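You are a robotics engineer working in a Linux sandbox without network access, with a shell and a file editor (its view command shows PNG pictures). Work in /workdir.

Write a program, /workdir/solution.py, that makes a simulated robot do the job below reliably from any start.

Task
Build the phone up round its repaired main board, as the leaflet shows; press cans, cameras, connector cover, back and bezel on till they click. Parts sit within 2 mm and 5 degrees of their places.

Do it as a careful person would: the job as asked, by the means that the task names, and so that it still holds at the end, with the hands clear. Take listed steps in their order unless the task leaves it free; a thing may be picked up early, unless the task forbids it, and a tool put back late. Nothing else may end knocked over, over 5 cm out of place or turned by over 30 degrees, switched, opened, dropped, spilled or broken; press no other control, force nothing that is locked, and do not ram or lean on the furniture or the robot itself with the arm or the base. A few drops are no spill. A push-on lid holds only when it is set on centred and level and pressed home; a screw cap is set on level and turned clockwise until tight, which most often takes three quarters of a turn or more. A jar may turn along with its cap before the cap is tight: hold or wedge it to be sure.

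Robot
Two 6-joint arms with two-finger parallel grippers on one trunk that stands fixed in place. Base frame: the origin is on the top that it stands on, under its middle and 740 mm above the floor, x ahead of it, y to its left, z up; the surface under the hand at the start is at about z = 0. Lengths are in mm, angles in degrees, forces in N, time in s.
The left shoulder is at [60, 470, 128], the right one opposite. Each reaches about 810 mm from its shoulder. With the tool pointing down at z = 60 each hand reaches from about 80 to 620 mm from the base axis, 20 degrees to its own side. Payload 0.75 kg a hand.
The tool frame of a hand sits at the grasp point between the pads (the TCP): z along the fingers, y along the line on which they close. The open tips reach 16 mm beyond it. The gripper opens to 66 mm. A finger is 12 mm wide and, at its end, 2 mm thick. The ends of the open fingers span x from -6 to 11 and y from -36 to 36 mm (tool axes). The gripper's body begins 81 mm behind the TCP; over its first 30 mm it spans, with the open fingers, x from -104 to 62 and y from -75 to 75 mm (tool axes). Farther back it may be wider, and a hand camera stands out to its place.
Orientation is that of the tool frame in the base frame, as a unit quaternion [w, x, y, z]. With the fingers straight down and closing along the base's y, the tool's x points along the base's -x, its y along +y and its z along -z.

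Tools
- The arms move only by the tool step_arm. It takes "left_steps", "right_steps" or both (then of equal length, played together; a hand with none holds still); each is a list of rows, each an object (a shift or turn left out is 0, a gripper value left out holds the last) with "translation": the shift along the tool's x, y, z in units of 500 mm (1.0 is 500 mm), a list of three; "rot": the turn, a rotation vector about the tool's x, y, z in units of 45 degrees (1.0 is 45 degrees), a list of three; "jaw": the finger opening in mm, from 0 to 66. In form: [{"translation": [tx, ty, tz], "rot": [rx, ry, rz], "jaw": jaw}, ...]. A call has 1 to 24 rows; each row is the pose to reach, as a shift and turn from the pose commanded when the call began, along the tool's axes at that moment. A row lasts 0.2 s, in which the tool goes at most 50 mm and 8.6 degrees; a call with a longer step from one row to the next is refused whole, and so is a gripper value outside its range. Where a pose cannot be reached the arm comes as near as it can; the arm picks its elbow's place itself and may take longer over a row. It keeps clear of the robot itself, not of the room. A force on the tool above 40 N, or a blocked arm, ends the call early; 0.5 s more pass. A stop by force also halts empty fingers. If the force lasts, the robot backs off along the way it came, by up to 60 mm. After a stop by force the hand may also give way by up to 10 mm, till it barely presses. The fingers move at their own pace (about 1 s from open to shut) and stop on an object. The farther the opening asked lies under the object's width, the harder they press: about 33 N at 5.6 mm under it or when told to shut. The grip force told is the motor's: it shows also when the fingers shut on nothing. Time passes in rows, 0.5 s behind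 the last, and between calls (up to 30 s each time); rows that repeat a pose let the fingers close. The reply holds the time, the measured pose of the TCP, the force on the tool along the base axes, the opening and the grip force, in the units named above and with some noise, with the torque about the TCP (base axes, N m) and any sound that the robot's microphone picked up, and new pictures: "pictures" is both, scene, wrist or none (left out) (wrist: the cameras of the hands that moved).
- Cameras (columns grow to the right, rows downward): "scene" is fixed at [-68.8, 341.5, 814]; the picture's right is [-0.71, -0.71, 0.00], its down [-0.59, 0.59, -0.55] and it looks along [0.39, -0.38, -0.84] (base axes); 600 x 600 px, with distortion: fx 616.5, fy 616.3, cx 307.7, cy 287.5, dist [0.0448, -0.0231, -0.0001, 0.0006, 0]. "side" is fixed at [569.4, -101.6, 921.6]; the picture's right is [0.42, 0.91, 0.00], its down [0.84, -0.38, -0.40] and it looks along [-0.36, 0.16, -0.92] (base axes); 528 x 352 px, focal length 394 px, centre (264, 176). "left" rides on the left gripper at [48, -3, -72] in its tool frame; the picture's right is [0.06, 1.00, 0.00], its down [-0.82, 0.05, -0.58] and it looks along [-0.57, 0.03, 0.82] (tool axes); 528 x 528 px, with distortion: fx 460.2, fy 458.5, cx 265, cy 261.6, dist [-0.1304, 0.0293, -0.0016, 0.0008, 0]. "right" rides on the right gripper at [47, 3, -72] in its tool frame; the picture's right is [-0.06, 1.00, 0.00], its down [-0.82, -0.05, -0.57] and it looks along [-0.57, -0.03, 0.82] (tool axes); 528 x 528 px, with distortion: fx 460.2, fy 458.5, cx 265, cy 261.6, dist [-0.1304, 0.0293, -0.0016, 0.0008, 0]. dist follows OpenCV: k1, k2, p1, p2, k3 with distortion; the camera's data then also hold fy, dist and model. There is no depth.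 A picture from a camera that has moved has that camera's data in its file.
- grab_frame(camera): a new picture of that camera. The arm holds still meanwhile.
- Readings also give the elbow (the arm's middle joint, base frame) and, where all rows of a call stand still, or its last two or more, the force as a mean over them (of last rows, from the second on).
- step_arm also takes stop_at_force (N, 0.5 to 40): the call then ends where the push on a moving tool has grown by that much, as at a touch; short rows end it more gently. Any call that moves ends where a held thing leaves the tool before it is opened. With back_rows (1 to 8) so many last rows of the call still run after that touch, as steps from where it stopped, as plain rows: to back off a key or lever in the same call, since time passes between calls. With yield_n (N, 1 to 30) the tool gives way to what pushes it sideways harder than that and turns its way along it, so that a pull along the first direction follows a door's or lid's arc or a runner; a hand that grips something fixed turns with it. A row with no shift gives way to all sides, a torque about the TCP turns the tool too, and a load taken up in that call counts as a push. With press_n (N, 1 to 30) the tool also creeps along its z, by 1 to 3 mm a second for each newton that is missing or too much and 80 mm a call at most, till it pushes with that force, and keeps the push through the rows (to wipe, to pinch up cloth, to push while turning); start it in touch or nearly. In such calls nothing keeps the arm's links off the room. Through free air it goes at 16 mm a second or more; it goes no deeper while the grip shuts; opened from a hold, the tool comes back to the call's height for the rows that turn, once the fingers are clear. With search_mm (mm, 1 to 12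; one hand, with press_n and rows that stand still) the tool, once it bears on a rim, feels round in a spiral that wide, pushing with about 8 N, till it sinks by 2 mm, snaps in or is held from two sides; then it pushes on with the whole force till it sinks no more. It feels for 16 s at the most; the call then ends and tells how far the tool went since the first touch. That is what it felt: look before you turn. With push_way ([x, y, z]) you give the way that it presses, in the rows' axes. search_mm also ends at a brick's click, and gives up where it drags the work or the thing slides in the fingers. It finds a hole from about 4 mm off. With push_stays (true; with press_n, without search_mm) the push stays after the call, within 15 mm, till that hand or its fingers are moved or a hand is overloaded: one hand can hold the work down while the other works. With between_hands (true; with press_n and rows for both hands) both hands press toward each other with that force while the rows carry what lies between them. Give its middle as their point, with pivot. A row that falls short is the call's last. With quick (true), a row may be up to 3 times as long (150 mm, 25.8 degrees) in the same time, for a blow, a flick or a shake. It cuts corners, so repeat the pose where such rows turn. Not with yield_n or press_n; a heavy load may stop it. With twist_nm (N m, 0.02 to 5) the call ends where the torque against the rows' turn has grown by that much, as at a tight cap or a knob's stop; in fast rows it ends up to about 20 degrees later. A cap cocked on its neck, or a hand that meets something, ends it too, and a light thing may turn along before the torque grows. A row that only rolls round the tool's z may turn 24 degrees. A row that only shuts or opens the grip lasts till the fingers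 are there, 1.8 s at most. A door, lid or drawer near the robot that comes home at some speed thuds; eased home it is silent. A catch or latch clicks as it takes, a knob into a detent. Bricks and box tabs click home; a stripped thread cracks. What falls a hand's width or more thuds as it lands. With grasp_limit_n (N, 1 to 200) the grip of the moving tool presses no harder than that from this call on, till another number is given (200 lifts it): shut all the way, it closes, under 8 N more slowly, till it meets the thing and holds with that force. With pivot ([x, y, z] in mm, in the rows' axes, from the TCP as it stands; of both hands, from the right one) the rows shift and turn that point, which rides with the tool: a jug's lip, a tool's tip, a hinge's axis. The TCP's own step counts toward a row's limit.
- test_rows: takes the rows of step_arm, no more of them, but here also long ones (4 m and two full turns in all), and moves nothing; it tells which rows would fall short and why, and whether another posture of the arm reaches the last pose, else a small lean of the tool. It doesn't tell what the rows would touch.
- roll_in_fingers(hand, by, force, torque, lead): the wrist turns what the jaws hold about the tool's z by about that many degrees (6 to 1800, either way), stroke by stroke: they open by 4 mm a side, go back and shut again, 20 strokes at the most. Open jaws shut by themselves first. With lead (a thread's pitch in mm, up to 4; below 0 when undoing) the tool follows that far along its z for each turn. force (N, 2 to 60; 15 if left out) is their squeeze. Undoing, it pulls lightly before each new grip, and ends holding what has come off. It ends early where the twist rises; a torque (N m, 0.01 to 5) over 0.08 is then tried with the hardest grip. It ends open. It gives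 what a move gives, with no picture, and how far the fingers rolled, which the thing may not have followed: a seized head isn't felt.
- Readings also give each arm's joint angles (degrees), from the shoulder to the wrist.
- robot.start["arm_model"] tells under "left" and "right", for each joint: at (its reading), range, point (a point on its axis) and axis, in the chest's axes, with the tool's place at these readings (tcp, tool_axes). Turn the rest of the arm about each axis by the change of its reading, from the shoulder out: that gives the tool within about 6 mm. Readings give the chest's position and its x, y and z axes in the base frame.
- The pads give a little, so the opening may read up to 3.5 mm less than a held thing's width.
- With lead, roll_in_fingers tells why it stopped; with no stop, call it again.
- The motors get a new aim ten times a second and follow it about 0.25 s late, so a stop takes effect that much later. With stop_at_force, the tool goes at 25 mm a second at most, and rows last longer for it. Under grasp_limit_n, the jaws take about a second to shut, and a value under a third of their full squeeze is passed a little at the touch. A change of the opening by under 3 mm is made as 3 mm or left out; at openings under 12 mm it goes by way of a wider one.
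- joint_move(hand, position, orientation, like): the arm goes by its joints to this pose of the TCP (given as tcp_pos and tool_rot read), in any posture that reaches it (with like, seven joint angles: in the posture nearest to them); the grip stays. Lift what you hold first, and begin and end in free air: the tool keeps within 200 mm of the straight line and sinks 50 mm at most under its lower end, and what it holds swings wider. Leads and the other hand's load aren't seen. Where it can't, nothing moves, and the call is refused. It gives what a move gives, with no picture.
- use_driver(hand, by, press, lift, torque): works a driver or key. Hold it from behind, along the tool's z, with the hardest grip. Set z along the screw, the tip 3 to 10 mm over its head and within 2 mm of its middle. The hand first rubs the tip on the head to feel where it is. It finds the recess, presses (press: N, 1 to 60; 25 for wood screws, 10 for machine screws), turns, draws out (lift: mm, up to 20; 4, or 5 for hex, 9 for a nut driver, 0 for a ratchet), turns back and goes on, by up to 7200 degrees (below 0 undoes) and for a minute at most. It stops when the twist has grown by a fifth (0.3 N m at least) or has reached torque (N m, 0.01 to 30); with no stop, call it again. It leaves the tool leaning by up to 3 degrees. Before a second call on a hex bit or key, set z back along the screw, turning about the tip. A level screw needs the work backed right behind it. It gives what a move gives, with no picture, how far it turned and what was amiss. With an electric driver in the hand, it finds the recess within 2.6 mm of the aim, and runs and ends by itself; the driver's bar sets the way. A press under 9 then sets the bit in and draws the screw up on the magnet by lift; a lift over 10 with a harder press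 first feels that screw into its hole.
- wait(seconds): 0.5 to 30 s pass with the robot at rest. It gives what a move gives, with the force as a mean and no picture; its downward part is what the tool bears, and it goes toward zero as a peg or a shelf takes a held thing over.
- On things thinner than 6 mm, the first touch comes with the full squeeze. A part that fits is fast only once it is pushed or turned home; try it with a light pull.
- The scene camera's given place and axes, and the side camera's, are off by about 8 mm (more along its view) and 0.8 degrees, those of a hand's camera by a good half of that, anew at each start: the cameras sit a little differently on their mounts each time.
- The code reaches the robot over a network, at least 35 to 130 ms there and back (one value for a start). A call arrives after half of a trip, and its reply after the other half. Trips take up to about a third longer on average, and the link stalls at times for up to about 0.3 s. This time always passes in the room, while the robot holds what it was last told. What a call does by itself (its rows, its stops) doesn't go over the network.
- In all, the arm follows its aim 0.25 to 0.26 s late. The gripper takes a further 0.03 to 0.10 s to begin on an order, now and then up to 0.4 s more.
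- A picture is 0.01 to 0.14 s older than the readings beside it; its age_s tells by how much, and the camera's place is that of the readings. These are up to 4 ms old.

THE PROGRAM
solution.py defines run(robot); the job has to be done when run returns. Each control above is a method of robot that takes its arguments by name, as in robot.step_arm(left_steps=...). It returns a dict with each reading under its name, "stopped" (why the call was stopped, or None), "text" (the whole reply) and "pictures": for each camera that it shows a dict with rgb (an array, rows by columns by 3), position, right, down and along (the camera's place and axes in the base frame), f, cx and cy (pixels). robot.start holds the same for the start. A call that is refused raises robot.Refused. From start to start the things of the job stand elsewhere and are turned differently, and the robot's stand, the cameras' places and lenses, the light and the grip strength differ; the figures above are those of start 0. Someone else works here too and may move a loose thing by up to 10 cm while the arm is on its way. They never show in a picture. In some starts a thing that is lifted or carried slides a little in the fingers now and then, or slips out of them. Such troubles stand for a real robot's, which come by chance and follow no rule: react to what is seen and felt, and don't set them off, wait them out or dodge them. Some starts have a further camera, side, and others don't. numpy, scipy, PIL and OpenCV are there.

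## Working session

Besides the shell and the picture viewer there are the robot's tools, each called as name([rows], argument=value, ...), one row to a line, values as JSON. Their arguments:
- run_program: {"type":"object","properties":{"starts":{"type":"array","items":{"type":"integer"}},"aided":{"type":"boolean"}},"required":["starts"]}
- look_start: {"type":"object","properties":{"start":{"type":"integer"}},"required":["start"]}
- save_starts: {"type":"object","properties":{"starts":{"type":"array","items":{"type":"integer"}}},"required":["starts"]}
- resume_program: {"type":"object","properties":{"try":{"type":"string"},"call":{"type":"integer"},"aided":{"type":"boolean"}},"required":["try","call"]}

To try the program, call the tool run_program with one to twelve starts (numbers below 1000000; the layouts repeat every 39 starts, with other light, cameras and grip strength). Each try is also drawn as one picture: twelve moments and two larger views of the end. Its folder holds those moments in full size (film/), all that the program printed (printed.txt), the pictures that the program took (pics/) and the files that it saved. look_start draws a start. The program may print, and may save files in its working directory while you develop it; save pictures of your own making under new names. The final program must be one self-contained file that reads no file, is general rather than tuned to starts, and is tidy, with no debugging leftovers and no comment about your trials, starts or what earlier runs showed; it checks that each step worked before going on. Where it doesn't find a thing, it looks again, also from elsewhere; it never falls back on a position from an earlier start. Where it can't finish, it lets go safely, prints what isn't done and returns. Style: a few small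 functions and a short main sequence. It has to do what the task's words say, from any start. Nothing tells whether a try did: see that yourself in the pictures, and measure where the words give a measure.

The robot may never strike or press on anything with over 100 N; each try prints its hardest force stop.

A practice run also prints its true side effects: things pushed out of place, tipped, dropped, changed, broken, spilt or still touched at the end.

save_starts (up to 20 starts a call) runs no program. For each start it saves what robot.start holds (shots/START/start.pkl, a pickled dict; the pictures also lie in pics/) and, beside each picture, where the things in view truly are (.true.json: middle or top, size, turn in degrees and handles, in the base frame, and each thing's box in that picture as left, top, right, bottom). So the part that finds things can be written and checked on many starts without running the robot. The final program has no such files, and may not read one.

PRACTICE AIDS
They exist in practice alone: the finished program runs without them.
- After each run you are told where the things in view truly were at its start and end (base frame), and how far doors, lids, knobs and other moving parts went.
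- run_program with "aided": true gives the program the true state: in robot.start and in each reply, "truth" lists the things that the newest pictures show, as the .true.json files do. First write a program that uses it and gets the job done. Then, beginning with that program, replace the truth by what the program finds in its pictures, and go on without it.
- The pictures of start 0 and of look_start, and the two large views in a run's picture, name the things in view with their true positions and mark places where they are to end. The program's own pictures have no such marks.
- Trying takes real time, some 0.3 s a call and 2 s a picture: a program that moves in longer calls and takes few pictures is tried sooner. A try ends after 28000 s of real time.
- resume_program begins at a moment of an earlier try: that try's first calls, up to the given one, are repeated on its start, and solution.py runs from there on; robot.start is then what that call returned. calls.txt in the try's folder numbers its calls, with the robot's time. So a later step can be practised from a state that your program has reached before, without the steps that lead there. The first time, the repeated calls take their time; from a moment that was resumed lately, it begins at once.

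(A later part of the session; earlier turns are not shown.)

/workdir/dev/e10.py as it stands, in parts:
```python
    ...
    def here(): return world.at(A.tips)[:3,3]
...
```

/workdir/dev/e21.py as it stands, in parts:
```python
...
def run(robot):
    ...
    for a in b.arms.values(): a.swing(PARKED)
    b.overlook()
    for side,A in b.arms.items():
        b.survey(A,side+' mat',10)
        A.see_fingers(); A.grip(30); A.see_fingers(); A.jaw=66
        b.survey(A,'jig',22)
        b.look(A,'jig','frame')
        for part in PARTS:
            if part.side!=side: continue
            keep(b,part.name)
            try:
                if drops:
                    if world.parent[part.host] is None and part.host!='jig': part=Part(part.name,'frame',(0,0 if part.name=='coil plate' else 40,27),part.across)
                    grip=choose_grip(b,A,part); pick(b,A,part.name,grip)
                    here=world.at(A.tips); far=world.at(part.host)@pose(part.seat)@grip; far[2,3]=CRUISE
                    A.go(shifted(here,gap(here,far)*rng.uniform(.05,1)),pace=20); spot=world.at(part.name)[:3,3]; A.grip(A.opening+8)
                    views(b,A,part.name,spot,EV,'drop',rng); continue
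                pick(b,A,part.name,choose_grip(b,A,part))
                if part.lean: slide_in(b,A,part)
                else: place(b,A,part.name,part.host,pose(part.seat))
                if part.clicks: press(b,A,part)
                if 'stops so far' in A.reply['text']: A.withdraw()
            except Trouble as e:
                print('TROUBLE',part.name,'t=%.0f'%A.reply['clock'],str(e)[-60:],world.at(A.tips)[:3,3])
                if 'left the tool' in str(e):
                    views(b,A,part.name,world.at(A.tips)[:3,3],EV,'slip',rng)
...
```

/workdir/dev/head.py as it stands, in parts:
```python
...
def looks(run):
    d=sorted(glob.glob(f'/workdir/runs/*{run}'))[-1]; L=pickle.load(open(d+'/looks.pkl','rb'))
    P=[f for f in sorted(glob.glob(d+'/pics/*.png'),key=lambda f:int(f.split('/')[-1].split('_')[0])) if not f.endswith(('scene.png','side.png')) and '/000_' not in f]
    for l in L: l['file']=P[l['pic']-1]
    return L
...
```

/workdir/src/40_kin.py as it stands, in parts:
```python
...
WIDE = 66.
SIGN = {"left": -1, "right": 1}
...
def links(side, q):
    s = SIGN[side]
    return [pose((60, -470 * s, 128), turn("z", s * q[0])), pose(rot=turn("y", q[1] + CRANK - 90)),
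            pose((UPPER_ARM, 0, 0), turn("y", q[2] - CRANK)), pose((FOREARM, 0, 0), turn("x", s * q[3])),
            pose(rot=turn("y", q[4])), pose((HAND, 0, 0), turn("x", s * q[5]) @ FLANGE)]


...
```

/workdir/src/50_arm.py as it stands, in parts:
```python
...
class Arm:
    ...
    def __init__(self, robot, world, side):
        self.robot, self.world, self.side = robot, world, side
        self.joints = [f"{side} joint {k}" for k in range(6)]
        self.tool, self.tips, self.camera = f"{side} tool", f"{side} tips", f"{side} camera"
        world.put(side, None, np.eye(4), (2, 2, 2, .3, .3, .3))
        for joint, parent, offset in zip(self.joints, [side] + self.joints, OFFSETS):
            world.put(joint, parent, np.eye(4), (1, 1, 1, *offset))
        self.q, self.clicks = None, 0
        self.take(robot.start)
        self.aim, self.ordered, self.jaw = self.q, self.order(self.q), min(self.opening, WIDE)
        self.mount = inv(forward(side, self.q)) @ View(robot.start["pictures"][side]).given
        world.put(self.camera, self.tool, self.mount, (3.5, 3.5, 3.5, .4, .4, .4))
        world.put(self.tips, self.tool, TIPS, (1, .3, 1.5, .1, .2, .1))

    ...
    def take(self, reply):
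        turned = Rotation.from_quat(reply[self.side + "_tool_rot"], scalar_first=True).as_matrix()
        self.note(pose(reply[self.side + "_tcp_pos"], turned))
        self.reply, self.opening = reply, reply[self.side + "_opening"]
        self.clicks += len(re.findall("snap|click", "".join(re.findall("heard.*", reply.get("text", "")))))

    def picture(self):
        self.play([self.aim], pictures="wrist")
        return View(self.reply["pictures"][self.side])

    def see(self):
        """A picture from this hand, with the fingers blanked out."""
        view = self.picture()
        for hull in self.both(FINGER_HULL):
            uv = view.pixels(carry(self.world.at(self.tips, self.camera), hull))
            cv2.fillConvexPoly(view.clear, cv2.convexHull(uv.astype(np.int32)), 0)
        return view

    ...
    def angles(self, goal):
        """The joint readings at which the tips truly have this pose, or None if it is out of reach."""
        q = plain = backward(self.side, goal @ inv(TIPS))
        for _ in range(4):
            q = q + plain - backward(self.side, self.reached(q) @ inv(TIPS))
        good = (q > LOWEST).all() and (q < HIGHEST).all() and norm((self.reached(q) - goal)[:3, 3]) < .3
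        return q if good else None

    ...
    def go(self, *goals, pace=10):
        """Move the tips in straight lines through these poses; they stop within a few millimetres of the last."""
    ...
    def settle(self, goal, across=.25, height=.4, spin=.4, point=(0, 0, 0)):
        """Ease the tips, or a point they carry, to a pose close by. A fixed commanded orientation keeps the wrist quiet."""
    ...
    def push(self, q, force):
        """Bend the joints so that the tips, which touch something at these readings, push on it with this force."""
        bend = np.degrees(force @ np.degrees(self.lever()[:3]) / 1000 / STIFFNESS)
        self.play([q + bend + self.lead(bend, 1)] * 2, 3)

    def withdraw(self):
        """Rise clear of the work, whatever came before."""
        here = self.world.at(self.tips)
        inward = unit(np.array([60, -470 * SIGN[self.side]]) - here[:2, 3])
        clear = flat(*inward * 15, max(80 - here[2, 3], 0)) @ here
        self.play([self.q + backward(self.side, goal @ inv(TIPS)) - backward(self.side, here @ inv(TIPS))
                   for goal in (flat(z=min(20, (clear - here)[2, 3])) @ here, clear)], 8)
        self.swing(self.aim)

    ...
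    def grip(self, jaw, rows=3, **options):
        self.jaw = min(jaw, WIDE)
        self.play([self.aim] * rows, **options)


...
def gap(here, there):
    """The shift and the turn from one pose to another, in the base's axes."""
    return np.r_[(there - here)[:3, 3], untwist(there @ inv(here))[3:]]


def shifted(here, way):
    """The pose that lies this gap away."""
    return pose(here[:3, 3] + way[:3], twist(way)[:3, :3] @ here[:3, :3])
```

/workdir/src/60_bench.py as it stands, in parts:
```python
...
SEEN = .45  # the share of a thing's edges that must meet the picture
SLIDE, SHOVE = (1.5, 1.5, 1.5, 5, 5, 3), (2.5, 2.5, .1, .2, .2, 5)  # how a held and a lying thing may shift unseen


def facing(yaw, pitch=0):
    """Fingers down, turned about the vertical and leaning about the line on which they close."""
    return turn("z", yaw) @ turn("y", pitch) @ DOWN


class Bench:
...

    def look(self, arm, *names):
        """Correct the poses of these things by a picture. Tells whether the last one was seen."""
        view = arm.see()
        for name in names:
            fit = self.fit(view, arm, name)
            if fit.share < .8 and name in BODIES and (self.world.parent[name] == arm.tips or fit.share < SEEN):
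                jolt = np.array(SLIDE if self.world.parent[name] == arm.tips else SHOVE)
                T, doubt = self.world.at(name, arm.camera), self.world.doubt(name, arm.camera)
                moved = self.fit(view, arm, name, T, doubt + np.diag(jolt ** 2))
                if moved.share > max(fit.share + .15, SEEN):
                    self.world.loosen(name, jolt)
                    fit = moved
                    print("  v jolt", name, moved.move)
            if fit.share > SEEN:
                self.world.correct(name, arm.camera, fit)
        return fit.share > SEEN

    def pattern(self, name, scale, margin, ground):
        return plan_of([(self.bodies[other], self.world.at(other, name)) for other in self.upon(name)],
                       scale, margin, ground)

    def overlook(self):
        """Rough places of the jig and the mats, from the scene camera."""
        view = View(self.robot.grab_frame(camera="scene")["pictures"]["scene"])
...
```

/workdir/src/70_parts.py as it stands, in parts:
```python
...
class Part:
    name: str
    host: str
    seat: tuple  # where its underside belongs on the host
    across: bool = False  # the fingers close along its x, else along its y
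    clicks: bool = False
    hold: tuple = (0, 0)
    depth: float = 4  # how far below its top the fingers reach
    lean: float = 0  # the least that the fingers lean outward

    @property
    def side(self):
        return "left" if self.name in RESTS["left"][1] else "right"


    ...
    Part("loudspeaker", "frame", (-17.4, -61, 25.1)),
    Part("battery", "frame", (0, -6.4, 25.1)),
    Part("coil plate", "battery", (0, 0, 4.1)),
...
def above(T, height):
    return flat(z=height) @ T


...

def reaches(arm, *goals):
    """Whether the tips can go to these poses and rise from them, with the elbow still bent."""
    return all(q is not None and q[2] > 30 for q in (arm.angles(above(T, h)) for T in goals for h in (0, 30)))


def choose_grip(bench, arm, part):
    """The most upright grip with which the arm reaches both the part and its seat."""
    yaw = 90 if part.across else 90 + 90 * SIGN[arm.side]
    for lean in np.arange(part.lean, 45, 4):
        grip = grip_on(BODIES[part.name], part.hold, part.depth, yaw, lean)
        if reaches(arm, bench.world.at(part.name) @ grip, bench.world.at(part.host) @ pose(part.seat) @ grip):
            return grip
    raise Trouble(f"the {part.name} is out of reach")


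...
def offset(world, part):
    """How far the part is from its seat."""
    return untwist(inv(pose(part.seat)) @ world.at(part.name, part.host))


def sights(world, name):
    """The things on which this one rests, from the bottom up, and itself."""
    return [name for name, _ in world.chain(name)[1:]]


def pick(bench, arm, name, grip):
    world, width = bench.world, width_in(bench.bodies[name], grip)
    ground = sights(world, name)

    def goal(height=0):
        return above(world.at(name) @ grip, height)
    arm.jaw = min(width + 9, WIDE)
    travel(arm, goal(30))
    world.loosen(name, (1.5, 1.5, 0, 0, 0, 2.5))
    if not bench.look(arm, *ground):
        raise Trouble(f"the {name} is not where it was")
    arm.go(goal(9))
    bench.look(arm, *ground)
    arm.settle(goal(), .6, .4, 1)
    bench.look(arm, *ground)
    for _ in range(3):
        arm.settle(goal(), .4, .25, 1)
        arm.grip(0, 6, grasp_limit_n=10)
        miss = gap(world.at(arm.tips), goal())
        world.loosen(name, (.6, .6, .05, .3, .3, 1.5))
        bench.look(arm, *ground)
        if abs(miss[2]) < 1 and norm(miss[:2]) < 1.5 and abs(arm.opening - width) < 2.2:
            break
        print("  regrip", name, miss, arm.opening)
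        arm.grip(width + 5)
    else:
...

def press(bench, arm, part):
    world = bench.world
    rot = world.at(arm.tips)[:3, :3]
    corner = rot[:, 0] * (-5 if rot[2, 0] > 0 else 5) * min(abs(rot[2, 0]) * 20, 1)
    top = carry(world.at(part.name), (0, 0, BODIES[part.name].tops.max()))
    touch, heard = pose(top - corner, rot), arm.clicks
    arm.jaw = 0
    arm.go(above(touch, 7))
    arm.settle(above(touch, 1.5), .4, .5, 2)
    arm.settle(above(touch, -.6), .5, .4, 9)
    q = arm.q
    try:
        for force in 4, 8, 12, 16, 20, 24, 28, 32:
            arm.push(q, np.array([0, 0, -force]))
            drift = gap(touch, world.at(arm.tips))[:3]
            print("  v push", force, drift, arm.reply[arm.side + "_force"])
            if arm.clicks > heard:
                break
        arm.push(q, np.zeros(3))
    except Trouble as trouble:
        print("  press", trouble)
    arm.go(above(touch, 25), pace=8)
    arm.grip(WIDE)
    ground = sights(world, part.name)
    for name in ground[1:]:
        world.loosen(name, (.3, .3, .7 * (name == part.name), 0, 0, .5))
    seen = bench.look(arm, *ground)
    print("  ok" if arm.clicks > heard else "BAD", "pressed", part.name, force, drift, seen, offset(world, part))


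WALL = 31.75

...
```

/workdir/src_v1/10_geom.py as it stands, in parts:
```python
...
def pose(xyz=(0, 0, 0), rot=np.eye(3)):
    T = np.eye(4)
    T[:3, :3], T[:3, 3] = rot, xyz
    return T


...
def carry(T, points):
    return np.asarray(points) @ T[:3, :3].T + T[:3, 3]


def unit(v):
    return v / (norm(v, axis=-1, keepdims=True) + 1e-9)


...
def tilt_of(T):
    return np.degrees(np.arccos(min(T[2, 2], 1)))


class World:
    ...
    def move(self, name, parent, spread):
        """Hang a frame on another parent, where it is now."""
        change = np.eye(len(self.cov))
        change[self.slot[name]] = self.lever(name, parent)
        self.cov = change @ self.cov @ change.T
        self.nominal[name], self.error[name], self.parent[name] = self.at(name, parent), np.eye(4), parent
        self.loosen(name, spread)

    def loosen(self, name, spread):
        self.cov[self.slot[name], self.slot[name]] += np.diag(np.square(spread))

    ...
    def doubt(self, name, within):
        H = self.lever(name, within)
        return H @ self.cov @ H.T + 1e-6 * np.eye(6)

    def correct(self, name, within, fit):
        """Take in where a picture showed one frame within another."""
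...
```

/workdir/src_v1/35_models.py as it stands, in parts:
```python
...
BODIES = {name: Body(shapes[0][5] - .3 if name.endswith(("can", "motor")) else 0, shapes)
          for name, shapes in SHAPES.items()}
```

```bash
cd /workdir; for s in 5 14 31 3; do echo START $s; grep -B3 -A1 "v push\|pressed" runs/028_start$s/full.txt | grep "push\|pressed\|settle\|!!" | cut -c1-150 | head -60; done
```

```text
START 5
  settle True 4s [ -0.43   0.26 -10.69   0.49   0.32   0.21] -> [-0.01 -0.35  0.41  0.16  0.16  0.17]
  settle True 10s [-0.01 -0.35 -1.69  0.16  0.16  0.17] -> [ 0.2  -0.18 -0.49  0.41  0.22  0.1 ]
  v push 4 [-0.39  0.66 -0.5 ] [15.8, -24.4, 10.7]
  v push 8 [-0.59  1.11 -0.8 ] [14.3, -23.4, 15.6]
  v push 12 [-1.13  2.17 -0.71] [-7.8, 12.2, 8.8]
  v push 16 [-1.22  2.24 -0.91] [16.2, -28.1, 21.7]
  v push 20 [-1.32  2.34 -1.11] [8.7, -17.4, 23.0]
  v push 24 [-1.34  2.57 -1.21] [8.9, -16.8, 26.4]
  !! t=141.5 stopped in row 2 (left hand): the force on the tool passed its limit at 40 N (the readings []
BAD pressed large can 28 [-1.34  2.57 -1.21] True [-0.42 -0.27  0.4   0.28 -0.2   0.56]
  settle True 5s [-0.63  0.63 -7.03  0.27  0.25  0.02] -> [ 0.19 -0.23  0.19  0.08 -0.07  0.05]
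  settle False 20s [ 0.19 -0.23 -1.91  0.08 -0.07  0.05] -> [ 0.08 -0.12 -1.43  0.85  0.45 -0.09]
  v push 4 [-0.09  0.18  0.63] [5.2, -9.3, 8.2]
  v push 8 [-0.5   1.15  0.53] [-2.5, 3.6, 9.7]
  v push 12 [-0.57  1.36  0.24] [3.6, -7.7, 14.2]
  !! t=319.4  ['heard: snap']
  v push 16 [-0.56  1.54 -0.45] [7.0, -12.1, 18.9]
  ok pressed large camera 16 [-0.56  1.54 -0.45] True [-0.16  0.09 -0.43  0.18  0.35 -0.11]
  settle True 10s [ 0.08 -0.09 -5.58  0.19  0.14  0.22] -> [ 0.01  0.02 -0.08  0.19  0.14  0.08]
  settle True 12s [ 0.01  0.02 -2.18  0.19  0.14  0.08] -> [ 0.19 -0.3   0.4   0.12  0.22  0.09]
  v push 4 [-0.51  1.23 -1.9 ] [-9.8, 17.1, 0.8]
  v push 8 [-0.49  1.3  -2.4 ] [7.1, -12.1, 13.4]
  v push 12 [-0.59  1.44 -2.49] [-5.1, 11.4, 10.8]
  !! t=413.6  ['heard: snap']
  v push 16 [-0.5   1.14 -4.09] [-6.7, 11.2, 11.1]
  ok pressed small camera 16 [-0.5   1.14 -4.09] True [ 0.03  0.07 -0.03  0.16 -0.44 -0.35]
  settle True 11s [ 0.18  0.24 -8.91  0.33 -0.03  0.06] -> [-0.12 -0.28 -0.01  0.12  0.09 -0.04]
  settle True 15s [-0.12 -0.28 -2.11  0.12  0.09 -0.04] -> [-0.25  0.26 -0.63  0.57  0.3   0.13]
  v push 4 [-0.37  0.88  0.02] [1.2, 0.1, 4.6]
  v push 8 [-0.68  1.08 -0.48] [7.3, -12.6, 12.6]
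  v push 12 [-1.11  1.28 -0.68] [7.4, -14.0, 17.0]
  !! t=516.3  ['heard: snap']
  v push 16 [-1.13  1.38 -1.09] [-7.6, 16.5, 11.5]
  ok pressed connector cover 16 [-1.13  1.38 -1.09] True [ 0.08  0.43  0.24 -0.14 -0.08  0.93]
  settle True 8s [-0.81 -0.77 -7.42 -0.23  0.11 -0.05] -> [ 0.24 -0.16 -0.36 -0.01  0.1   0.15]
  settle True 12s [ 0.24 -0.16 -2.46 -0.01  0.1   0.15] -> [-0.11 -0.02 -0.63 -0.46  0.45  0.13]
  v push 4 [0.06 0.05 0.02] [3.8, 4.9, 4.9]
  v push 8 [ 0.11  0.02 -0.27] [6.5, 10.2, 14.5]
  v push 12 [ 0.   -0.07 -0.47] [6.5, 10.7, 17.7]
  !! t=1148.2  ['heard: snap']
  v push 16 [-0.25 -0.33 -1.38] [-0.6, 0.5, 14.1]
  ok pressed back 16 [-0.25 -0.33 -1.38] True [ 0.08  0.24 -0.24  0.18  0.31  0.22]
  settle True 6s [ 0.2  -1.01 -6.91 -0.14  0.1   0.07] -> [-0.1   0.19  0.1  -0.37  0.09  0.14]
  settle False 19s [-0.1   0.19 -2.   -0.37  0.09  0.14] -> [-0.17 -0.08 -1.11 -1.51  0.9  -0.01]
  v push 4 [ 0.07 -0.02  0.61] [0.9, 0.9, 5.3]
  v push 8 [-0.1  -0.3   0.41] [2.5, 2.3, 10.3]
  !! t=1241.6  ['heard: snap']
  v push 12 [-0.03 -0.56 -0.8 ] [8.1, 13.5, 17.2]
  ok pressed bezel 12 [-0.03 -0.56 -0.8 ] True [ 0.06  0.29 -0.05  1.05 -0.18 -0.29]
START 14
  settle True 4s [-0.41 -0.29 -9.7   0.07  0.33  0.29] -> [ 0.23 -0.29  0.21  0.04  0.13 -0.13]
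  settle True 15s [ 0.23 -0.29 -1.89  0.04  0.13 -0.13] -> [-0.11  0.29 -0.78  0.34  0.4  -0.45]
  v push 4 [-1.12  2.16 -0.06] [-8.5, 13.2, 0.3]
  v push 8 [-1.27  2.29 -0.63] [11.5, -16.6, 13.1]
  !! t=168.3  ['heard: snap']
  v push 12 [-1.44  2.59 -1.14] [4.4, -7.8, 14.4]
  ok pressed large can 12 [-1.44  2.59 -1.14] True [-0.   -0.06 -0.72  0.25  0.31 -0.1 ]
  settle True 12s [ 0.13  0.66 -8.42  0.29  0.22  0.13] -> [ 0.09 -0.15  0.47 -0.05  0.08  0.01]
  settle True 5s [ 0.09 -0.15 -1.63 -0.05  0.08  0.01] -> [ 0.1  -0.06 -0.32  0.03  0.16 -0.06]
  v push 4 [-0.49  0.96 -0.69] [0.5, -1.9, 4.7]
  v push 8 [-1.37  2.29 -0.86] [-10.1, 16.6, 7.2]
  v push 12 [-1.45  2.62 -1.33] [8.4, -10.9, 15.4]
  v push 16 [-1.79  3.15 -1.5 ] [5.6, -8.3, 17.0]
  !! t=265.8  ['heard: snap']
  v push 20 [-2.01  3.84 -2.09] [2.7, -4.0, 19.8]
  ok pressed small can 20 [-2.01  3.84 -2.09] True [-0.11 -0.06 -0.62 -0.22  0.    0.37]
  settle True 7s [-0.22  0.3  -9.45  0.27  0.34 -0.14] -> [ 0.14 -0.33  0.23  0.2   0.05  0.21]
  settle False 19s [ 0.14 -0.33 -1.87  0.2   0.05  0.21] -> [-0.08  0.19 -1.11  0.9   0.6  -0.08]
  v push 4 [-0.19  0.41  0.4 ] [11.8, -17.1, 8.6]
  v push 8 [-0.48  0.84  0.24] [0.5, 0.4, 9.7]
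  v push 12 [-0.73  0.95  0.13] [11.9, -18.3, 16.2]
  v push 16 [-0.93  0.64  0.25] [1.9, -3.0, 15.1]
  v push 20 [-1.49  1.75  0.03] [-4.7, 7.4, 15.7]
  !! t=365.9 stopped in row 4 (left hand): the force on the tool passed its limit at 40 N (the readings []
BAD pressed large camera 24 [-1.49  1.75  0.03] True [-0.37 -0.49 -0.14  0.16  0.66 -0.19]
  settle True 7s [ 0.31  0.77 -7.1   0.13  0.14 -0.07] -> [-0.14 -0.19  0.44 -0.04 -0.17 -0.24]
  settle False 18s [-0.14 -0.19 -1.66 -0.04 -0.17 -0.24] -> [-0.28  0.37 -1.02  0.45  0.21 -0.01]
  v push 4 [-0.39  0.54  0.31] [-9.1, 13.8, 1.1]
  v push 8 [-0.38  0.67 -0.05] [-2.3, 3.4, 8.9]
  v push 12 [-0.47  0.77 -0.05] [3.3, -4.8, 13.7]
  v push 16 [-0.67  0.88 -0.15] [6.7, -9.9, 16.2]
  v push 20 [-0.8   1.01 -0.19] [-5.0, 8.2, 15.4]
  !! t=465.3 stopped in row 4 (left hand): the force on the tool passed its limit at 40 N (the readings []
BAD pressed small camera 24 [-0.8   1.01 -0.19] True [ 0.15 -0.15  0.07  0.05  0.2  -0.02]
  settle True 4s [ 0.67  0.54 -8.15  0.18 -0.06 -0.04] -> [-0.04 -0.01 -0.45  0.31 -0.19 -0.28]
  settle False 20s [-0.04 -0.01 -2.55  0.31 -0.19 -0.28] -> [-0.44  0.51 -2.26  1.95  1.4   0.34]
  v push 4 [ 0.14 -0.2   1.66] [8.8, -24.8, 8.1]
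  v push 8 [-0.37  0.69  1.24] [5.8, -12.3, 11.6]
  v push 12 [-0.35  1.11  1.16] [9.9, -23.6, 17.3]
  v push 16 [-1.18  2.18  1.03] [2.4, -7.0, 19.9]
  v push 20 [-1.22  2.43  1.02] [10.8, -27.8, 26.1]
  v push 24 [-1.22  2.53  1.12] [8.3, -18.8, 25.7]
  !! t=584.7 stopped in row 3 (left hand): the force on the tool passed its limit at 40 N (the readings []
BAD pressed connector cover 28 [-1.22  2.53  1.12] True [-1.15 -0.4  -0.84 -0.04  0.73 -1.4 ]
  settle True 6s [-0.12 -0.1  -7.87 -0.24  0.32 -0.04] -> [ 0.1   0.3   0.24 -0.13  0.32  0.06]
  settle True 9s [ 0.1   0.3  -1.86 -0.13  0.32  0.06] -> [-0.   -0.19 -0.46 -0.47  0.31 -0.06]
  v push 4 [ 0.23  0.16 -0.13] [8.1, 12.0, 8.4]
  v push 8 [ 0.13 -0.17 -0.24] [-1.6, -1.3, 9.6]
  v push 12 [ 0.03 -0.27 -0.34] [3.6, 5.6, 15.7]
  v push 16 [-0.   -0.58 -0.44] [1.1, 3.2, 19.0]
  !! t=1133.9  ['heard: snap']
  v push 20 [-0.27 -0.13 -1.63] [12.0, 16.2, 25.5]
  !! t=1137.5  ['heard: pop']
  ok pressed back 20 [-0.27 -0.13 -1.63] True [0.13 0.22 0.81 0.14 0.1  0.17]
  settle True 8s [ 0.13 -0.38 -6.18 -0.15  0.09  0.07] -> [ 0.03  0.22 -0.47 -0.15  0.08 -0.06]
  settle True 4s [ 0.03  0.22 -2.57 -0.15  0.08 -0.06] -> [ 0.   -0.12 -0.38 -0.26  0.2  -0.07]
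  v push 4 [ 0.13 -0.05 -0.72] [7.0, 10.1, 7.4]
  v push 8 [-0.31 -0.34 -0.82] [-6.9, -8.5, 6.3]
  !! t=1216.4  ['heard: snap']
  v push 12 [-0.08 -0.73 -1.92] [8.2, 10.8, 16.6]
START 31
  settle True 22s [-0.25  0.1  -5.18  0.14  0.    0.13] -> [ 0.08 -0.07  0.56  0.05  0.08  0.03]
  settle False 17s [ 0.08 -0.07 -1.54  0.05  0.08  0.03] -> [-0.25  0.23 -0.87  0.45  0.32 -0.06]
  v push 4 [-0.08  0.95  0.11] [6.8, -13.4, 6.8]
  v push 8 [-0.41  1.46 -0.19] [0.9, -3.0, 9.4]
  !! t=228.1  ['heard: snap']
  v push 12 [-0.69  2.13 -0.72] [-6.7, 12.3, 10.9]
  ok pressed small can 12 [-0.69  2.13 -0.72] True [-0.17  0.12 -0.02 -0.27 -0.68  1.56]
  settle True 6s [-0.64  0.31 -7.36  0.14  0.17  0.05] -> [ 0.06 -0.06  0.26 -0.03  0.17  0.02]
  settle True 20s [ 0.06 -0.06 -1.84 -0.03  0.17  0.02] -> [-0.04 -0.04 -0.77  0.37  0.4  -0.15]
  v push 4 [-0.08  0.48  0.34] [-7.3, 11.1, 1.8]
  v push 8 [-0.51  1.09 -0.06] [-11.4, 21.1, 5.5]
  !! t=326.0  ['heard: snap']
  v push 12 [-0.5   0.68 -1.46] [1.6, -3.4, 13.9]
  ok pressed large camera 12 [-0.5   0.68 -1.46] True [-0.39 -0.37 -0.27 -0.2   0.28  0.42]
  settle True 12s [-0.31  0.23 -6.98  0.15  0.14 -0.14] -> [ 0.15 -0.41 -0.18  0.14  0.15 -0.08]
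  settle False 20s [ 0.15 -0.41 -2.28  0.14  0.15 -0.08] -> [ 0.25 -0.6  -1.9   0.54  0.4  -0.15]
  v push 4 [-0.54  1.17  0.94] [-4.6, 9.8, 2.6]
  v push 8 [-0.84  1.52  0.55] [-10.1, 19.5, 5.1]
  !! t=436.5  ['heard: snap']
  v push 12 [-0.78  1.15 -0.02] [1.4, -5.5, 13.6]
  ok pressed small camera 12 [-0.78  1.15 -0.02] True [-0.01  0.   -0.32 -0.1  -0.01  0.05]
  settle True 16s [-0.3   1.68 -9.09  0.33  0.02 -0.08] -> [-0.16  0.27 -0.04  0.43 -0.08 -0.09]
  settle False 16s [-0.16  0.27 -2.14  0.43 -0.08 -0.09] -> [-0.16 -0.3  -0.93  1.01  0.5  -0.32]
  v push 4 [0.02 0.48 0.34] [2.7, -6.1, 6.2]
  v push 8 [-0.19  0.81  0.22] [0.0, -1.7, 11.2]
  v push 12 [-0.34  1.29 -0.06] [9.1, -23.0, 18.6]
  v push 16 [-0.44  1.4  -0.06] [6.9, -17.0, 19.4]
  v push 20 [-0.54  1.5  -0.17] [7.1, -15.3, 22.3]
  !! t=549.4 stopped in row 4 (left hand): the force on the tool passed its limit at 40 N (the readings []
BAD pressed connector cover 24 [-0.54  1.5  -0.17] True [ 0.03 -0.17  0.56 -0.01 -0.04  0.07]
  settle True 7s [ 1.34 -0.46 -9.11 -0.48  0.23 -0.  ] -> [ 0.19 -0.15 -0.45 -0.25  0.35  0.01]
  settle True 10s [ 0.19 -0.15 -2.55 -0.25  0.35  0.01] -> [-0.08 -0.15 -0.48 -0.59  0.58  0.01]
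  v push 4 [ 0.03  0.26 -0.3 ] [3.8, 6.5, 7.7]
  v push 8 [-0.13  0.23 -0.54] [8.8, 14.4, 16.0]
  v push 12 [-0.27  0.14 -0.74] [7.7, 11.5, 18.1]
  v push 16 [-0.47 -0.05 -1.04] [6.7, 10.6, 21.2]
  !! t=1239.8  ['heard: snap']
  v push 20 [-0.57 -0.26 -1.73] [8.9, 17.8, 25.2]
  ok pressed back 20 [-0.57 -0.26 -1.73] True [ 0.07  0.06 -0.26  0.18  0.3   0.23]
  settle True 8s [-0.46 -1.42 -9.18 -0.46  0.44  0.02] -> [ 0.05 -0.15  0.49 -0.34  0.44 -0.09]
  settle False 16s [ 0.05 -0.15 -1.61 -0.34  0.44 -0.09] -> [-0.21 -0.34 -0.92 -0.92  0.67 -0.09]
  v push 4 [0.21 0.24 0.22] [4.9, 9.0, 7.1]
  v push 8 [ 0.    0.27 -0.09] [-3.4, -3.1, 8.0]
  !! t=1331.9  ['heard: snap']
  v push 12 [ 0.05  0.7  -1.02] [-1.2, -2.3, 10.7]
  ok pressed bezel 12 [ 0.05  0.7  -1.02] True [ 0.14  0.31  0.04  0.92 -0.04 -0.03]
START 3
  settle True 6s [ 0.25  0.55 -9.23  0.23  0.23 -0.02] -> [ 0.08 -0.09  0.4  -0.01  0.15 -0.02]
  settle True 11s [ 0.08 -0.09 -1.7  -0.01  0.15 -0.02] -> [-0.05  0.19 -0.42  0.23  0.24 -0.02]
  v push 4 [-0.29  1.32 -0.21] [7.5, -10.5, 7.0]
  v push 8 [-0.64  1.67 -0.53] [-8.2, 14.2, 5.5]
  !! t=163.9  ['heard: snap']
  v push 12 [-0.69  1.71 -1.91] [1.7, -3.7, 13.1]
  ok pressed large can 12 [-0.69  1.71 -1.91] True [-0.34 -0.07 -0.12  0.03 -0.46  0.49]
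  settle True 12s [-2.39  0.89 -8.61  0.33  0.15  0.  ] -> [ 0.38 -0.35  0.31 -0.07  0.07  0.01]
  settle True 12s [ 0.38 -0.35 -1.79 -0.07  0.07  0.01] -> [ 0.2  -0.11 -0.53  0.34  0.31 -0.09]
  v push 4 [-0.61  1.14 -0.88] [12.6, -23.0, 9.9]
  v push 8 [-1.18  2.58 -0.72] [-10.8, 17.4, 5.9]
  !! t=252.1  ['heard: snap']
  v push 12 [-0.88  2.88 -1.92] [11.7, -20.1, 18.3]
  ok pressed small can 12 [-0.88  2.88 -1.92] True [-0.39 -0.09 -0.7   0.08 -0.24  0.44]
  settle True 11s [ -1.98   0.96 -10.22   0.4    0.58   0.04] -> [-0.28  0.36 -0.19  0.16  0.34  0.14]
  settle False 16s [-0.28  0.36 -2.29  0.16  0.34  0.14] -> [-0.25  0.19 -0.93  0.56  0.57 -0.04]
  v push 4 [-0.28  0.97  0.52] [-8.1, 13.2, 1.5]
  v push 8 [-0.36  1.28  0.32] [-8.3, 13.1, 6.2]
  v push 12 [-0.49  1.31  0.01] [-3.2, 4.0, 12.5]
  !! t=349.8  ['heard: snap']
  v push 16 [-0.51  0.89 -0.49] [12.3, -20.9, 22.7]
  ok pressed large camera 16 [-0.51  0.89 -0.49] True [ 0.09  0.   -0.69 -0.01  0.54  0.69]
  settle True 14s [-0.88 -0.17 -7.27  0.24  0.24  0.  ] -> [ 0.28 -0.21  0.53  0.25  0.08  0.01]
  settle False 17s [ 0.28 -0.21 -1.57  0.25  0.08  0.01] -> [ 0.06  0.12 -1.01  0.89  0.41  0.01]
  v push 4 [-0.26  0.38  0.81] [-10.1, 18.2, -0.8]
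  v push 8 [-0.16  0.38  0.11] [6.8, -13.4, 14.8]
  !! t=456.2  ['heard: snap']
  v push 12 [-0.27  0.17 -0.69] [6.2, -11.3, 18.0]
  ok pressed small camera 12 [-0.27  0.17 -0.69] True [ 0.09  0.15 -0.61  0.    0.17 -0.42]
  settle True 4s [ 0.12  1.81 -5.63  0.23 -0.1   0.02] -> [-0.09 -0.29  0.17  0.    0.01  0.01]
  settle True 11s [-0.09 -0.29 -1.93  0.    0.01  0.01] -> [-0.12  0.33 -0.36  0.35  0.12  0.04]
  v push 4 [-0.18  0.15 -0.54] [11.7, -22.6, 11.4]
  v push 8 [-0.35  0.69 -0.45] [-9.3, 19.4, 5.6]
  v push 12 [-0.35  0.88 -0.35] [-4.5, 10.0, 10.9]
  v push 16 [-0.44  1.04 -0.53] [6.1, -11.5, 20.7]
  !! t=539.8  ['heard: snap']
  v push 20 [-0.15  0.94 -1.24] [8.1, -16.4, 22.2]
  ok pressed connector cover 20 [-0.15  0.94 -1.24] True [ 0.06  0.45  0.49  0.06  0.13 -0.63]
  settle True 3s [ 0.23 -0.64 -8.69 -0.33  0.21 -0.05] -> [ 0.35 -0.14 -0.1  -0.34 -0.03 -0.07]
  settle True 11s [ 0.35 -0.14 -2.2  -0.34 -0.03 -0.07] -> [ 0.05  0.06 -0.44 -0.67  0.33 -0.19]
  v push 4 [-0.01 -0.16 -0.17] [8.5, 14.4, 10.3]
  v push 8 [-0.36 -0.32 -0.27] [2.3, 4.8, 11.4]
  v push 12 [-0.37 -0.51 -0.57] [-1.3, -3.2, 13.3]
  v push 16 [-0.61 -0.7  -0.66] [0.0, 0.2, 17.4]
  !! t=1162.1  ['heard: snap']
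  v push 20 [-0.76 -0.5  -1.57] [8.2, 13.6, 22.4]
  ok pressed back 20 [-0.76 -0.5  -1.57] True [ 0.07  0.21 -0.21  0.04  0.15  0.14]
  settle True 12s [ 0.04 -0.27 -7.9  -0.21  0.23 -0.02] -> [ 0.26 -0.28  0.1  -0.21  0.23 -0.04]
  settle False 15s [ 0.26 -0.28 -2.   -0.21  0.23 -0.04] -> [-0.13 -0.17 -0.91 -0.77  0.59 -0.05]
  v push 4 [0.27 0.3  0.18] [-2.5, -3.4, 2.7]
  v push 8 [ 0.16  0.2  -0.22] [-2.3, -2.4, 9.4]
  v push 12 [ 0.31 -0.1  -0.3 ] [5.3, 10.3, 17.4]
  !! t=1254.6  ['heard: snap']
  v push 16 [ 0.15 -0.09 -1.21] [2.9, 3.7, 16.7]
  ok pressed bezel 16 [ 0.15 -0.09 -1.21] True [ 0.05  0.22  0.05  1.32  0.02 -0.07]
```

```bash
cd /workdir; awk '/kept large can/,/kept small can/' runs/028_start5/full.txt | grep -v "jig \|left mat\| push" | cut -c1-165 | tail -22; awk '/kept connector/,/kept coin/' runs/028_start14/full.txt | grep -v "jig \|left mat\| push\| frame" | cut -c1-165 | tail -28
```

```text
  v023 frame            n 190 share 0.53 [-0.    0.03 -0.07  0.    0.   -0.02] sd [0.14 0.09 0.19 0.1 ] 0.0s g1
  v023 main board       n 742 share 0.69 [ 0.01  0.01  0.02  0.03 -0.04 -0.01] sd [0.12 0.06 0.2  0.14] 0.1s g0
  v023 large can        n 101 share 0.64 [-0.    0.    0.    0.02  0.02  0.02] sd [0.11 0.05 0.15 0.28] 0.0s g0
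  v023 large can        n  86 share 0.76 [-0.38 -0.06  0.12  0.64 -2.61  0.24] sd [1.5  1.5  1.51 3.01] 0.3s g2
  settle True 3s [ 0.42 -0.56 -1.63 -0.11 -0.04 -0.02] -> [ 0.15 -0.18  0.36  0.05  0.12 -0.09]
  v024 frame            n 186 share 0.53 [-0.06 -0.04  0.01  0.01 -0.   -0.02] sd [0.12 0.09 0.17 0.09] 0.0s g1
  v024 main board       n 723 share 0.71 [-0.01 -0.01  0.01  0.02 -0.02 -0.01] sd [0.1  0.05 0.17 0.12] 0.1s g0
  v024 large can        n  75 share 0.84 [-0.    0.    0.    0.06  0.04  0.01] sd [0.11 0.04 0.15 0.26] 0.0s g2
  settle True 0s [ 0.01 -0.02  0.3   0.01  0.16 -0.12] -> [ 0.01 -0.02  0.3   0.01  0.16 -0.12]
  v025 frame            n 314 share 0.69 [ 0.11 -0.04  0.04  0.   -0.01  0.03] sd [0.24 0.22 0.15 0.22] 0.1s g2
  v025 main board       n 970 share 0.78 [-0.03 -0.01 -0.    0.01  0.    0.05] sd [0.23 0.21 0.16 0.24] 0.1s g0
  v025 large can        n 150 share 0.87 [-0.03  0.03  0.59  0.22 -0.4   0.21] sd [0.71 0.7  0.71 2.  ] 0.1s g1
  ok placed large can drop 2.1 [ 0.17 -0.03 -0.75] [ 0.01 -0.02  0.3   0.01  0.16 -0.12] True [-0.03  0.03  0.57  0.2  -0.41  0.21]
  settle True 4s [ -0.43   0.26 -10.69   0.49   0.32   0.21] -> [-0.01 -0.35  0.41  0.16  0.16  0.17]
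  settle True 10s [-0.01 -0.35 -1.69  0.16  0.16  0.17] -> [ 0.2  -0.18 -0.49  0.41  0.22  0.1 ]
  !! t=141.5 stopped in row 2 (left hand): the force on the tool passed its limit at 40 N (the readings []
  press stopped in row 2 (left hand): the force on the tool passed its limit at 40 N (the readings are from after the stop)
  v026 frame            n 237 share 0.78 [-0.18 -0.26 -0.02  0.   -0.    0.09] sd [0.34 0.32 0.18 0.51] 0.2s g1
  v026 main board       n 852 share 0.78 [-0.66 -0.36  0.02 -0.04  0.   -0.29] sd [0.33 0.31 0.16 0.53] 0.2s g0
  v026 large can        n 150 share 0.84 [-0.43 -0.31 -0.16  0.06  0.21  0.34] sd [0.37 0.31 0.78 0.65] 0.1s g2
BAD pressed large can 28 [-1.34  2.57 -1.21] True [-0.42 -0.27  0.4   0.28 -0.2   0.56]
== kept small can at t= 149.9
  v065 connector cover  n  52 share 0.97 [ 0.03 -0.67 -1.05 -1.33 -0.02 -0.31] sd [1.62 1.51 1.51 3.09] 0.2s g0
  v jolt connector cover [ 0.03 -0.67 -1.05 -1.33 -0.02 -0.31]
  v066 main board       n 235 share 0.75 [ 0.02 -0.03 -0.   -0.01  0.01 -0.  ] sd [0.08 0.13 0.11 0.19] 0.1s g0
  v066 connector cover  n  52 share 0.93 [ 0.01  0.08 -0.08 -0.57 -0.05 -0.12] sd [1.62 1.16 0.9  2.72] 0.0s g1
  settle True 9s [ 0.71  0.89 -7.64  0.32 -0.57  0.1 ] -> [-0.08 -0.32 -0.61  0.28 -0.1  -0.01]
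  v067 main board       n  97 share 0.61 [-0.03 -0.01  0.03 -0.    0.02  0.03] sd [0.08 0.13 0.11 0.17] 0.1s g2
  v067 connector cover  n  52 share 0.92 [ 0.01  0.13 -0.11  0.07 -0.07 -0.09] sd [1.62 1.13 0.86 2.66] 0.0s g2
  settle True 11s [-0.12 -0.16 -1.48  0.36 -0.12  0.23] -> [-0.19 -0.21 -0.33  0.49  0.23 -0.04]
  v068 main board       n  61 share 0.31 [-0.01 -0.    0.    0.    0.    0.01] sd [0.07 0.12 0.1  0.15] 0.1s g1
  v068 main board       n  61 share 0.66 [-0.92 -0.12  0.   -0.    0.   -2.58] sd [2.5  2.5  0.14 5.  ] 0.3s g1
  v jolt main board [-0.92 -0.12  0.   -0.    0.   -2.58]
  v068 connector cover  n  52 share 0.19 [-0.    0.01 -0.01 -0.02  0.03  0.03] sd [1.62 1.12 0.85 2.59] 0.0s g0
  v068 connector cover  n  52 share 0.94 [ 0.03  0.52  0.45 -5.05 -0.5  -0.15] sd [2.21 1.87 1.72 3.97] 0.2s g1
  v jolt connector cover [ 0.03  0.52  0.45 -5.05 -0.5  -0.15]
  settle True 12s [-0.83  1.4   2.48  0.71 -4.76 -2.42] -> [-0.17  0.21 -0.32  0.5   0.09 -0.29]
  v069 main board       n 432 share 0.37 [ 0.15 -0.19  0.01  0.03  0.01 -0.05] sd [0.24 0.44 0.14 0.44] 0.1s g2
  v069 main board       n 432 share 0.66 [ 1.02  0.42  0.01 -0.01 -0.    2.74] sd [2.51 2.54 0.17 5.02] 0.6s g2
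  v jolt main board [ 1.02  0.42  0.01 -0.01 -0.    2.74]
  v069 connector cover  n  49 share 0.61 [-1.15 -0.3  -0.5  -0.    0.59 -1.39] sd [0.71 0.72 0.72 2.02] 0.1s g0
BAD placed connector cover drop 6.1 [-0.42 -0.29  0.92] [-0.17  0.21 -0.32  0.5   0.09 -0.29] True [-1.13 -0.32 -0.48 -0.02  0.61 -1.33]
  settle True 4s [ 0.67  0.54 -8.15  0.18 -0.06 -0.04] -> [-0.04 -0.01 -0.45  0.31 -0.19 -0.28]
  settle False 20s [-0.04 -0.01 -2.55  0.31 -0.19 -0.28] -> [-0.44  0.51 -2.26  1.95  1.4   0.34]
  !! t=584.7 stopped in row 3 (left hand): the force on the tool passed its limit at 40 N (the readings []
  press stopped in row 3 (left hand): the force on the tool passed its limit at 40 N (the readings are from after the stop)
  v070 main board       n 352 share 0.65 [-0.04  0.52  0.02 -0.05  0.05  0.26] sd [0.33 0.37 0.16 0.6 ] 0.2s g0
  v070 connector cover  n  49 share 0.68 [ 0.01 -0.08 -0.34 -0.01  0.12 -0.05] sd [0.35 0.61 0.87 1.41] 0.1s g0
BAD pressed connector cover 28 [-1.22  2.53  1.12] True [-1.15 -0.4  -0.84 -0.04  0.73 -1.4 ]
== kept coin motor at t= 592.7
```

```bash
cd /workdir
python - <<'E'
p='/workdir/src/60_bench.py'; s=open(p).read()
old=s[s.index('    def look(self, arm, *names):'):s.index('    def pattern(self')]
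new='''    def look(self, arm, *names):
        """Correct the poses of these things by a picture. Tells whether the last one was seen."""
        view = arm.see()
        for name in names:
            fit = self.fit(view, arm, name)
            if self.world.parent[name] == arm.tips and fit.share < .8:
                fit = self.follow_slide(view, arm, name, fit)
            if fit.share > SEEN:
                self.world.correct(name, arm.camera, fit)
        return fit.share > SEEN

    def follow_slide(self, view, arm, name, fit):
        """A held part may have slid down between the fingers."""
        slide = np.array([.2, .2, 1.5, 2, 2, .5])
        slid = self.fit(view, arm, name, self.world.at(name, arm.camera),
                        self.world.doubt(name, arm.camera) + np.diag(slide ** 2))
        if slid.share > max(fit.share + .15, SEEN) and slid.move[2] < -.6:
            self.world.loosen(name, slide)
            print("  slid", name, slid.move)
            return slid
        return fit

'''
s=s.replace(old,new)
s=s.replace("SLIDE, SHOVE = (1.5, 1.5, 1.5, 5, 5, 3), (2.5, 2.5, .1, .2, .2, 5)  # how a held and a lying thing may shift unseen\n","")
open(p,'w').write(s)
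p='/workdir/src/70_parts.py'; s=open(p).read()
s=s.replace('''def reaches(arm, *goals):
    """Whether the tips can go to these poses and rise from them, with the elbow still bent."""
    return all(q is not None and q[2] > 30 for q in (arm.angles(above(T, h)) for T in goals for h in (0, 30)))
''','''def reaches(arm, elbow, *goals):
    """Whether the tips can go to these poses and rise from them, with the elbow bent by so much."""
    return all(q is not None and q[2] > elbow for q in (arm.angles(above(T, h)) for T in goals for h in (0, 30)))
''')
s=s.replace("if reaches(arm, bench.world.at(part.name) @ grip, bench.world.at(part.host) @ pose(part.seat) @ grip):","if reaches(arm, 50 - lean / 2, world.at(part.name) @ grip, world.at(part.host) @ pose(part.seat) @ grip):")
s=s.replace('''    yaw = 90 if part.across else 90 + 90 * SIGN[arm.side]
''','''    world, yaw = bench.world, 90 if part.across else 90 + 90 * SIGN[arm.side]
''')
s=s.replace('''    lean: float = 0  # the least that the fingers lean outward
''','''    lean: float = 0  # the least that the fingers lean outward
    squeeze: float = 10
''')
s=s.replace('Part("battery", "frame", (0, -6.4, 25.1)),','Part("battery", "frame", (0, -6.4, 25.1), depth=6, squeeze=25),')
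s=s.replace("def pick(bench, arm, name, grip):","def pick(bench, arm, name, grip, squeeze):").replace("grasp_limit_n=10","grasp_limit_n=squeeze")
old=s[s.index('def press(bench, arm, part):'):s.index('WALL = 31.75')]
new='''def poke(arm, point):
    """The pose of the shut tips with a corner on this point. They lean outward, as only a bent arm presses straight."""
    out = point[:2] - arm.shoulder
    for lean in range(8, 41, 4):
        rot = facing(np.degrees(np.arctan2(out[1], out[0])), -lean)
        touch = pose(point - 4 * rot[:, 0], rot)
        if reaches(arm, 64, touch):
            break
    return touch


def press(bench, arm, part):
    world, heard = bench.world, arm.clicks
    ground = sights(world, part.name)

    def touch(height):
        return above(start, height + 0) if False else pose(top() - 4 * start[:3, 0] + (0, 0, height), start[:3, :3])

    def top():
        return carry(world.at(part.name), (0, 0, BODIES[part.name].tops.max()))
    start = poke(arm, top())
    arm.go(touch(20))
    bench.look(arm, *ground)
    arm.jaw = 0
    arm.go(touch(7))
    arm.settle(touch(1.5), .4, .5, 2)
    arm.settle(touch(-.6), .5, .4, 9)
    q, at = arm.q, world.at(arm.tips)
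    try:
        for force in range(4, 45, 4):
            arm.push(q, np.array([0, 0, -force]))
            drift = gap(at, world.at(arm.tips))[:3]
            print("  v push", force, drift, arm.reply[arm.side + "_force"])
            if arm.clicks > heard or norm(arm.reply[arm.side + "_force"]) > 33:
                break
        arm.push(q, np.zeros(3))
    except Trouble as trouble:
        print("  press", trouble)
    arm.go(touch(25), pace=8)
    arm.grip(WIDE)
    for name in ground[1:]:
        world.loosen(name, (.5, .5, .7 * (name == part.name), 0, 0, .7))
    seen = bench.look(arm, *ground)
    print("  ok" if arm.clicks > heard else "BAD", "pressed", part.name, force, "q2 %.0f lean %.0f" % (q[2], 180 - tilt_of(at)), drift, seen, offset(world, part))


'''
new=new.replace("return above(start, height + 0) if False else pose(","return pose(")
s=s.replace(old,new)
open(p,'w').write(s)
p='/workdir/src/50_arm.py'; s=open(p).read()
s=s.replace('''        self.robot, self.world, self.side = robot, world, side
''','''        self.robot, self.world, self.side = robot, world, side
        self.shoulder = links(side, np.zeros(6))[0][:2, 3]
''')
s=s.replace("unit(np.array([60, -470 * SIGN[self.side]]) - here[:2, 3])","unit(self.shoulder - here[:2, 3])")
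s=s.replace('''        self.clicks += len(re.findall("snap|click", "".join(re.findall("heard.*", reply.get("text", "")))))
''','''        for sound in re.findall("snap|click|pop", " ".join(re.findall("heard.*", reply.get("text", "")))):
            self.clicks += -1 if sound == "pop" else 1
''')
open(p,'w').write(s)
E
sed -e 's/drops=round.*/drops=False/' -e 's/pick(b,A,part.name,choose_grip(b,A,part))/pick(b,A,part.name,choose_grip(b,A,part),part.squeeze)/' -e "s/if part.side!=side: continue/if part.side!=side or part.name in ('coin motor','earpiece','charging board','loudspeaker','SIM carrier','back','bezel'): continue/" dev/e21.py > dev/e22.py; ./mk.sh e22; python -c "import solution"
```

```text
built
```

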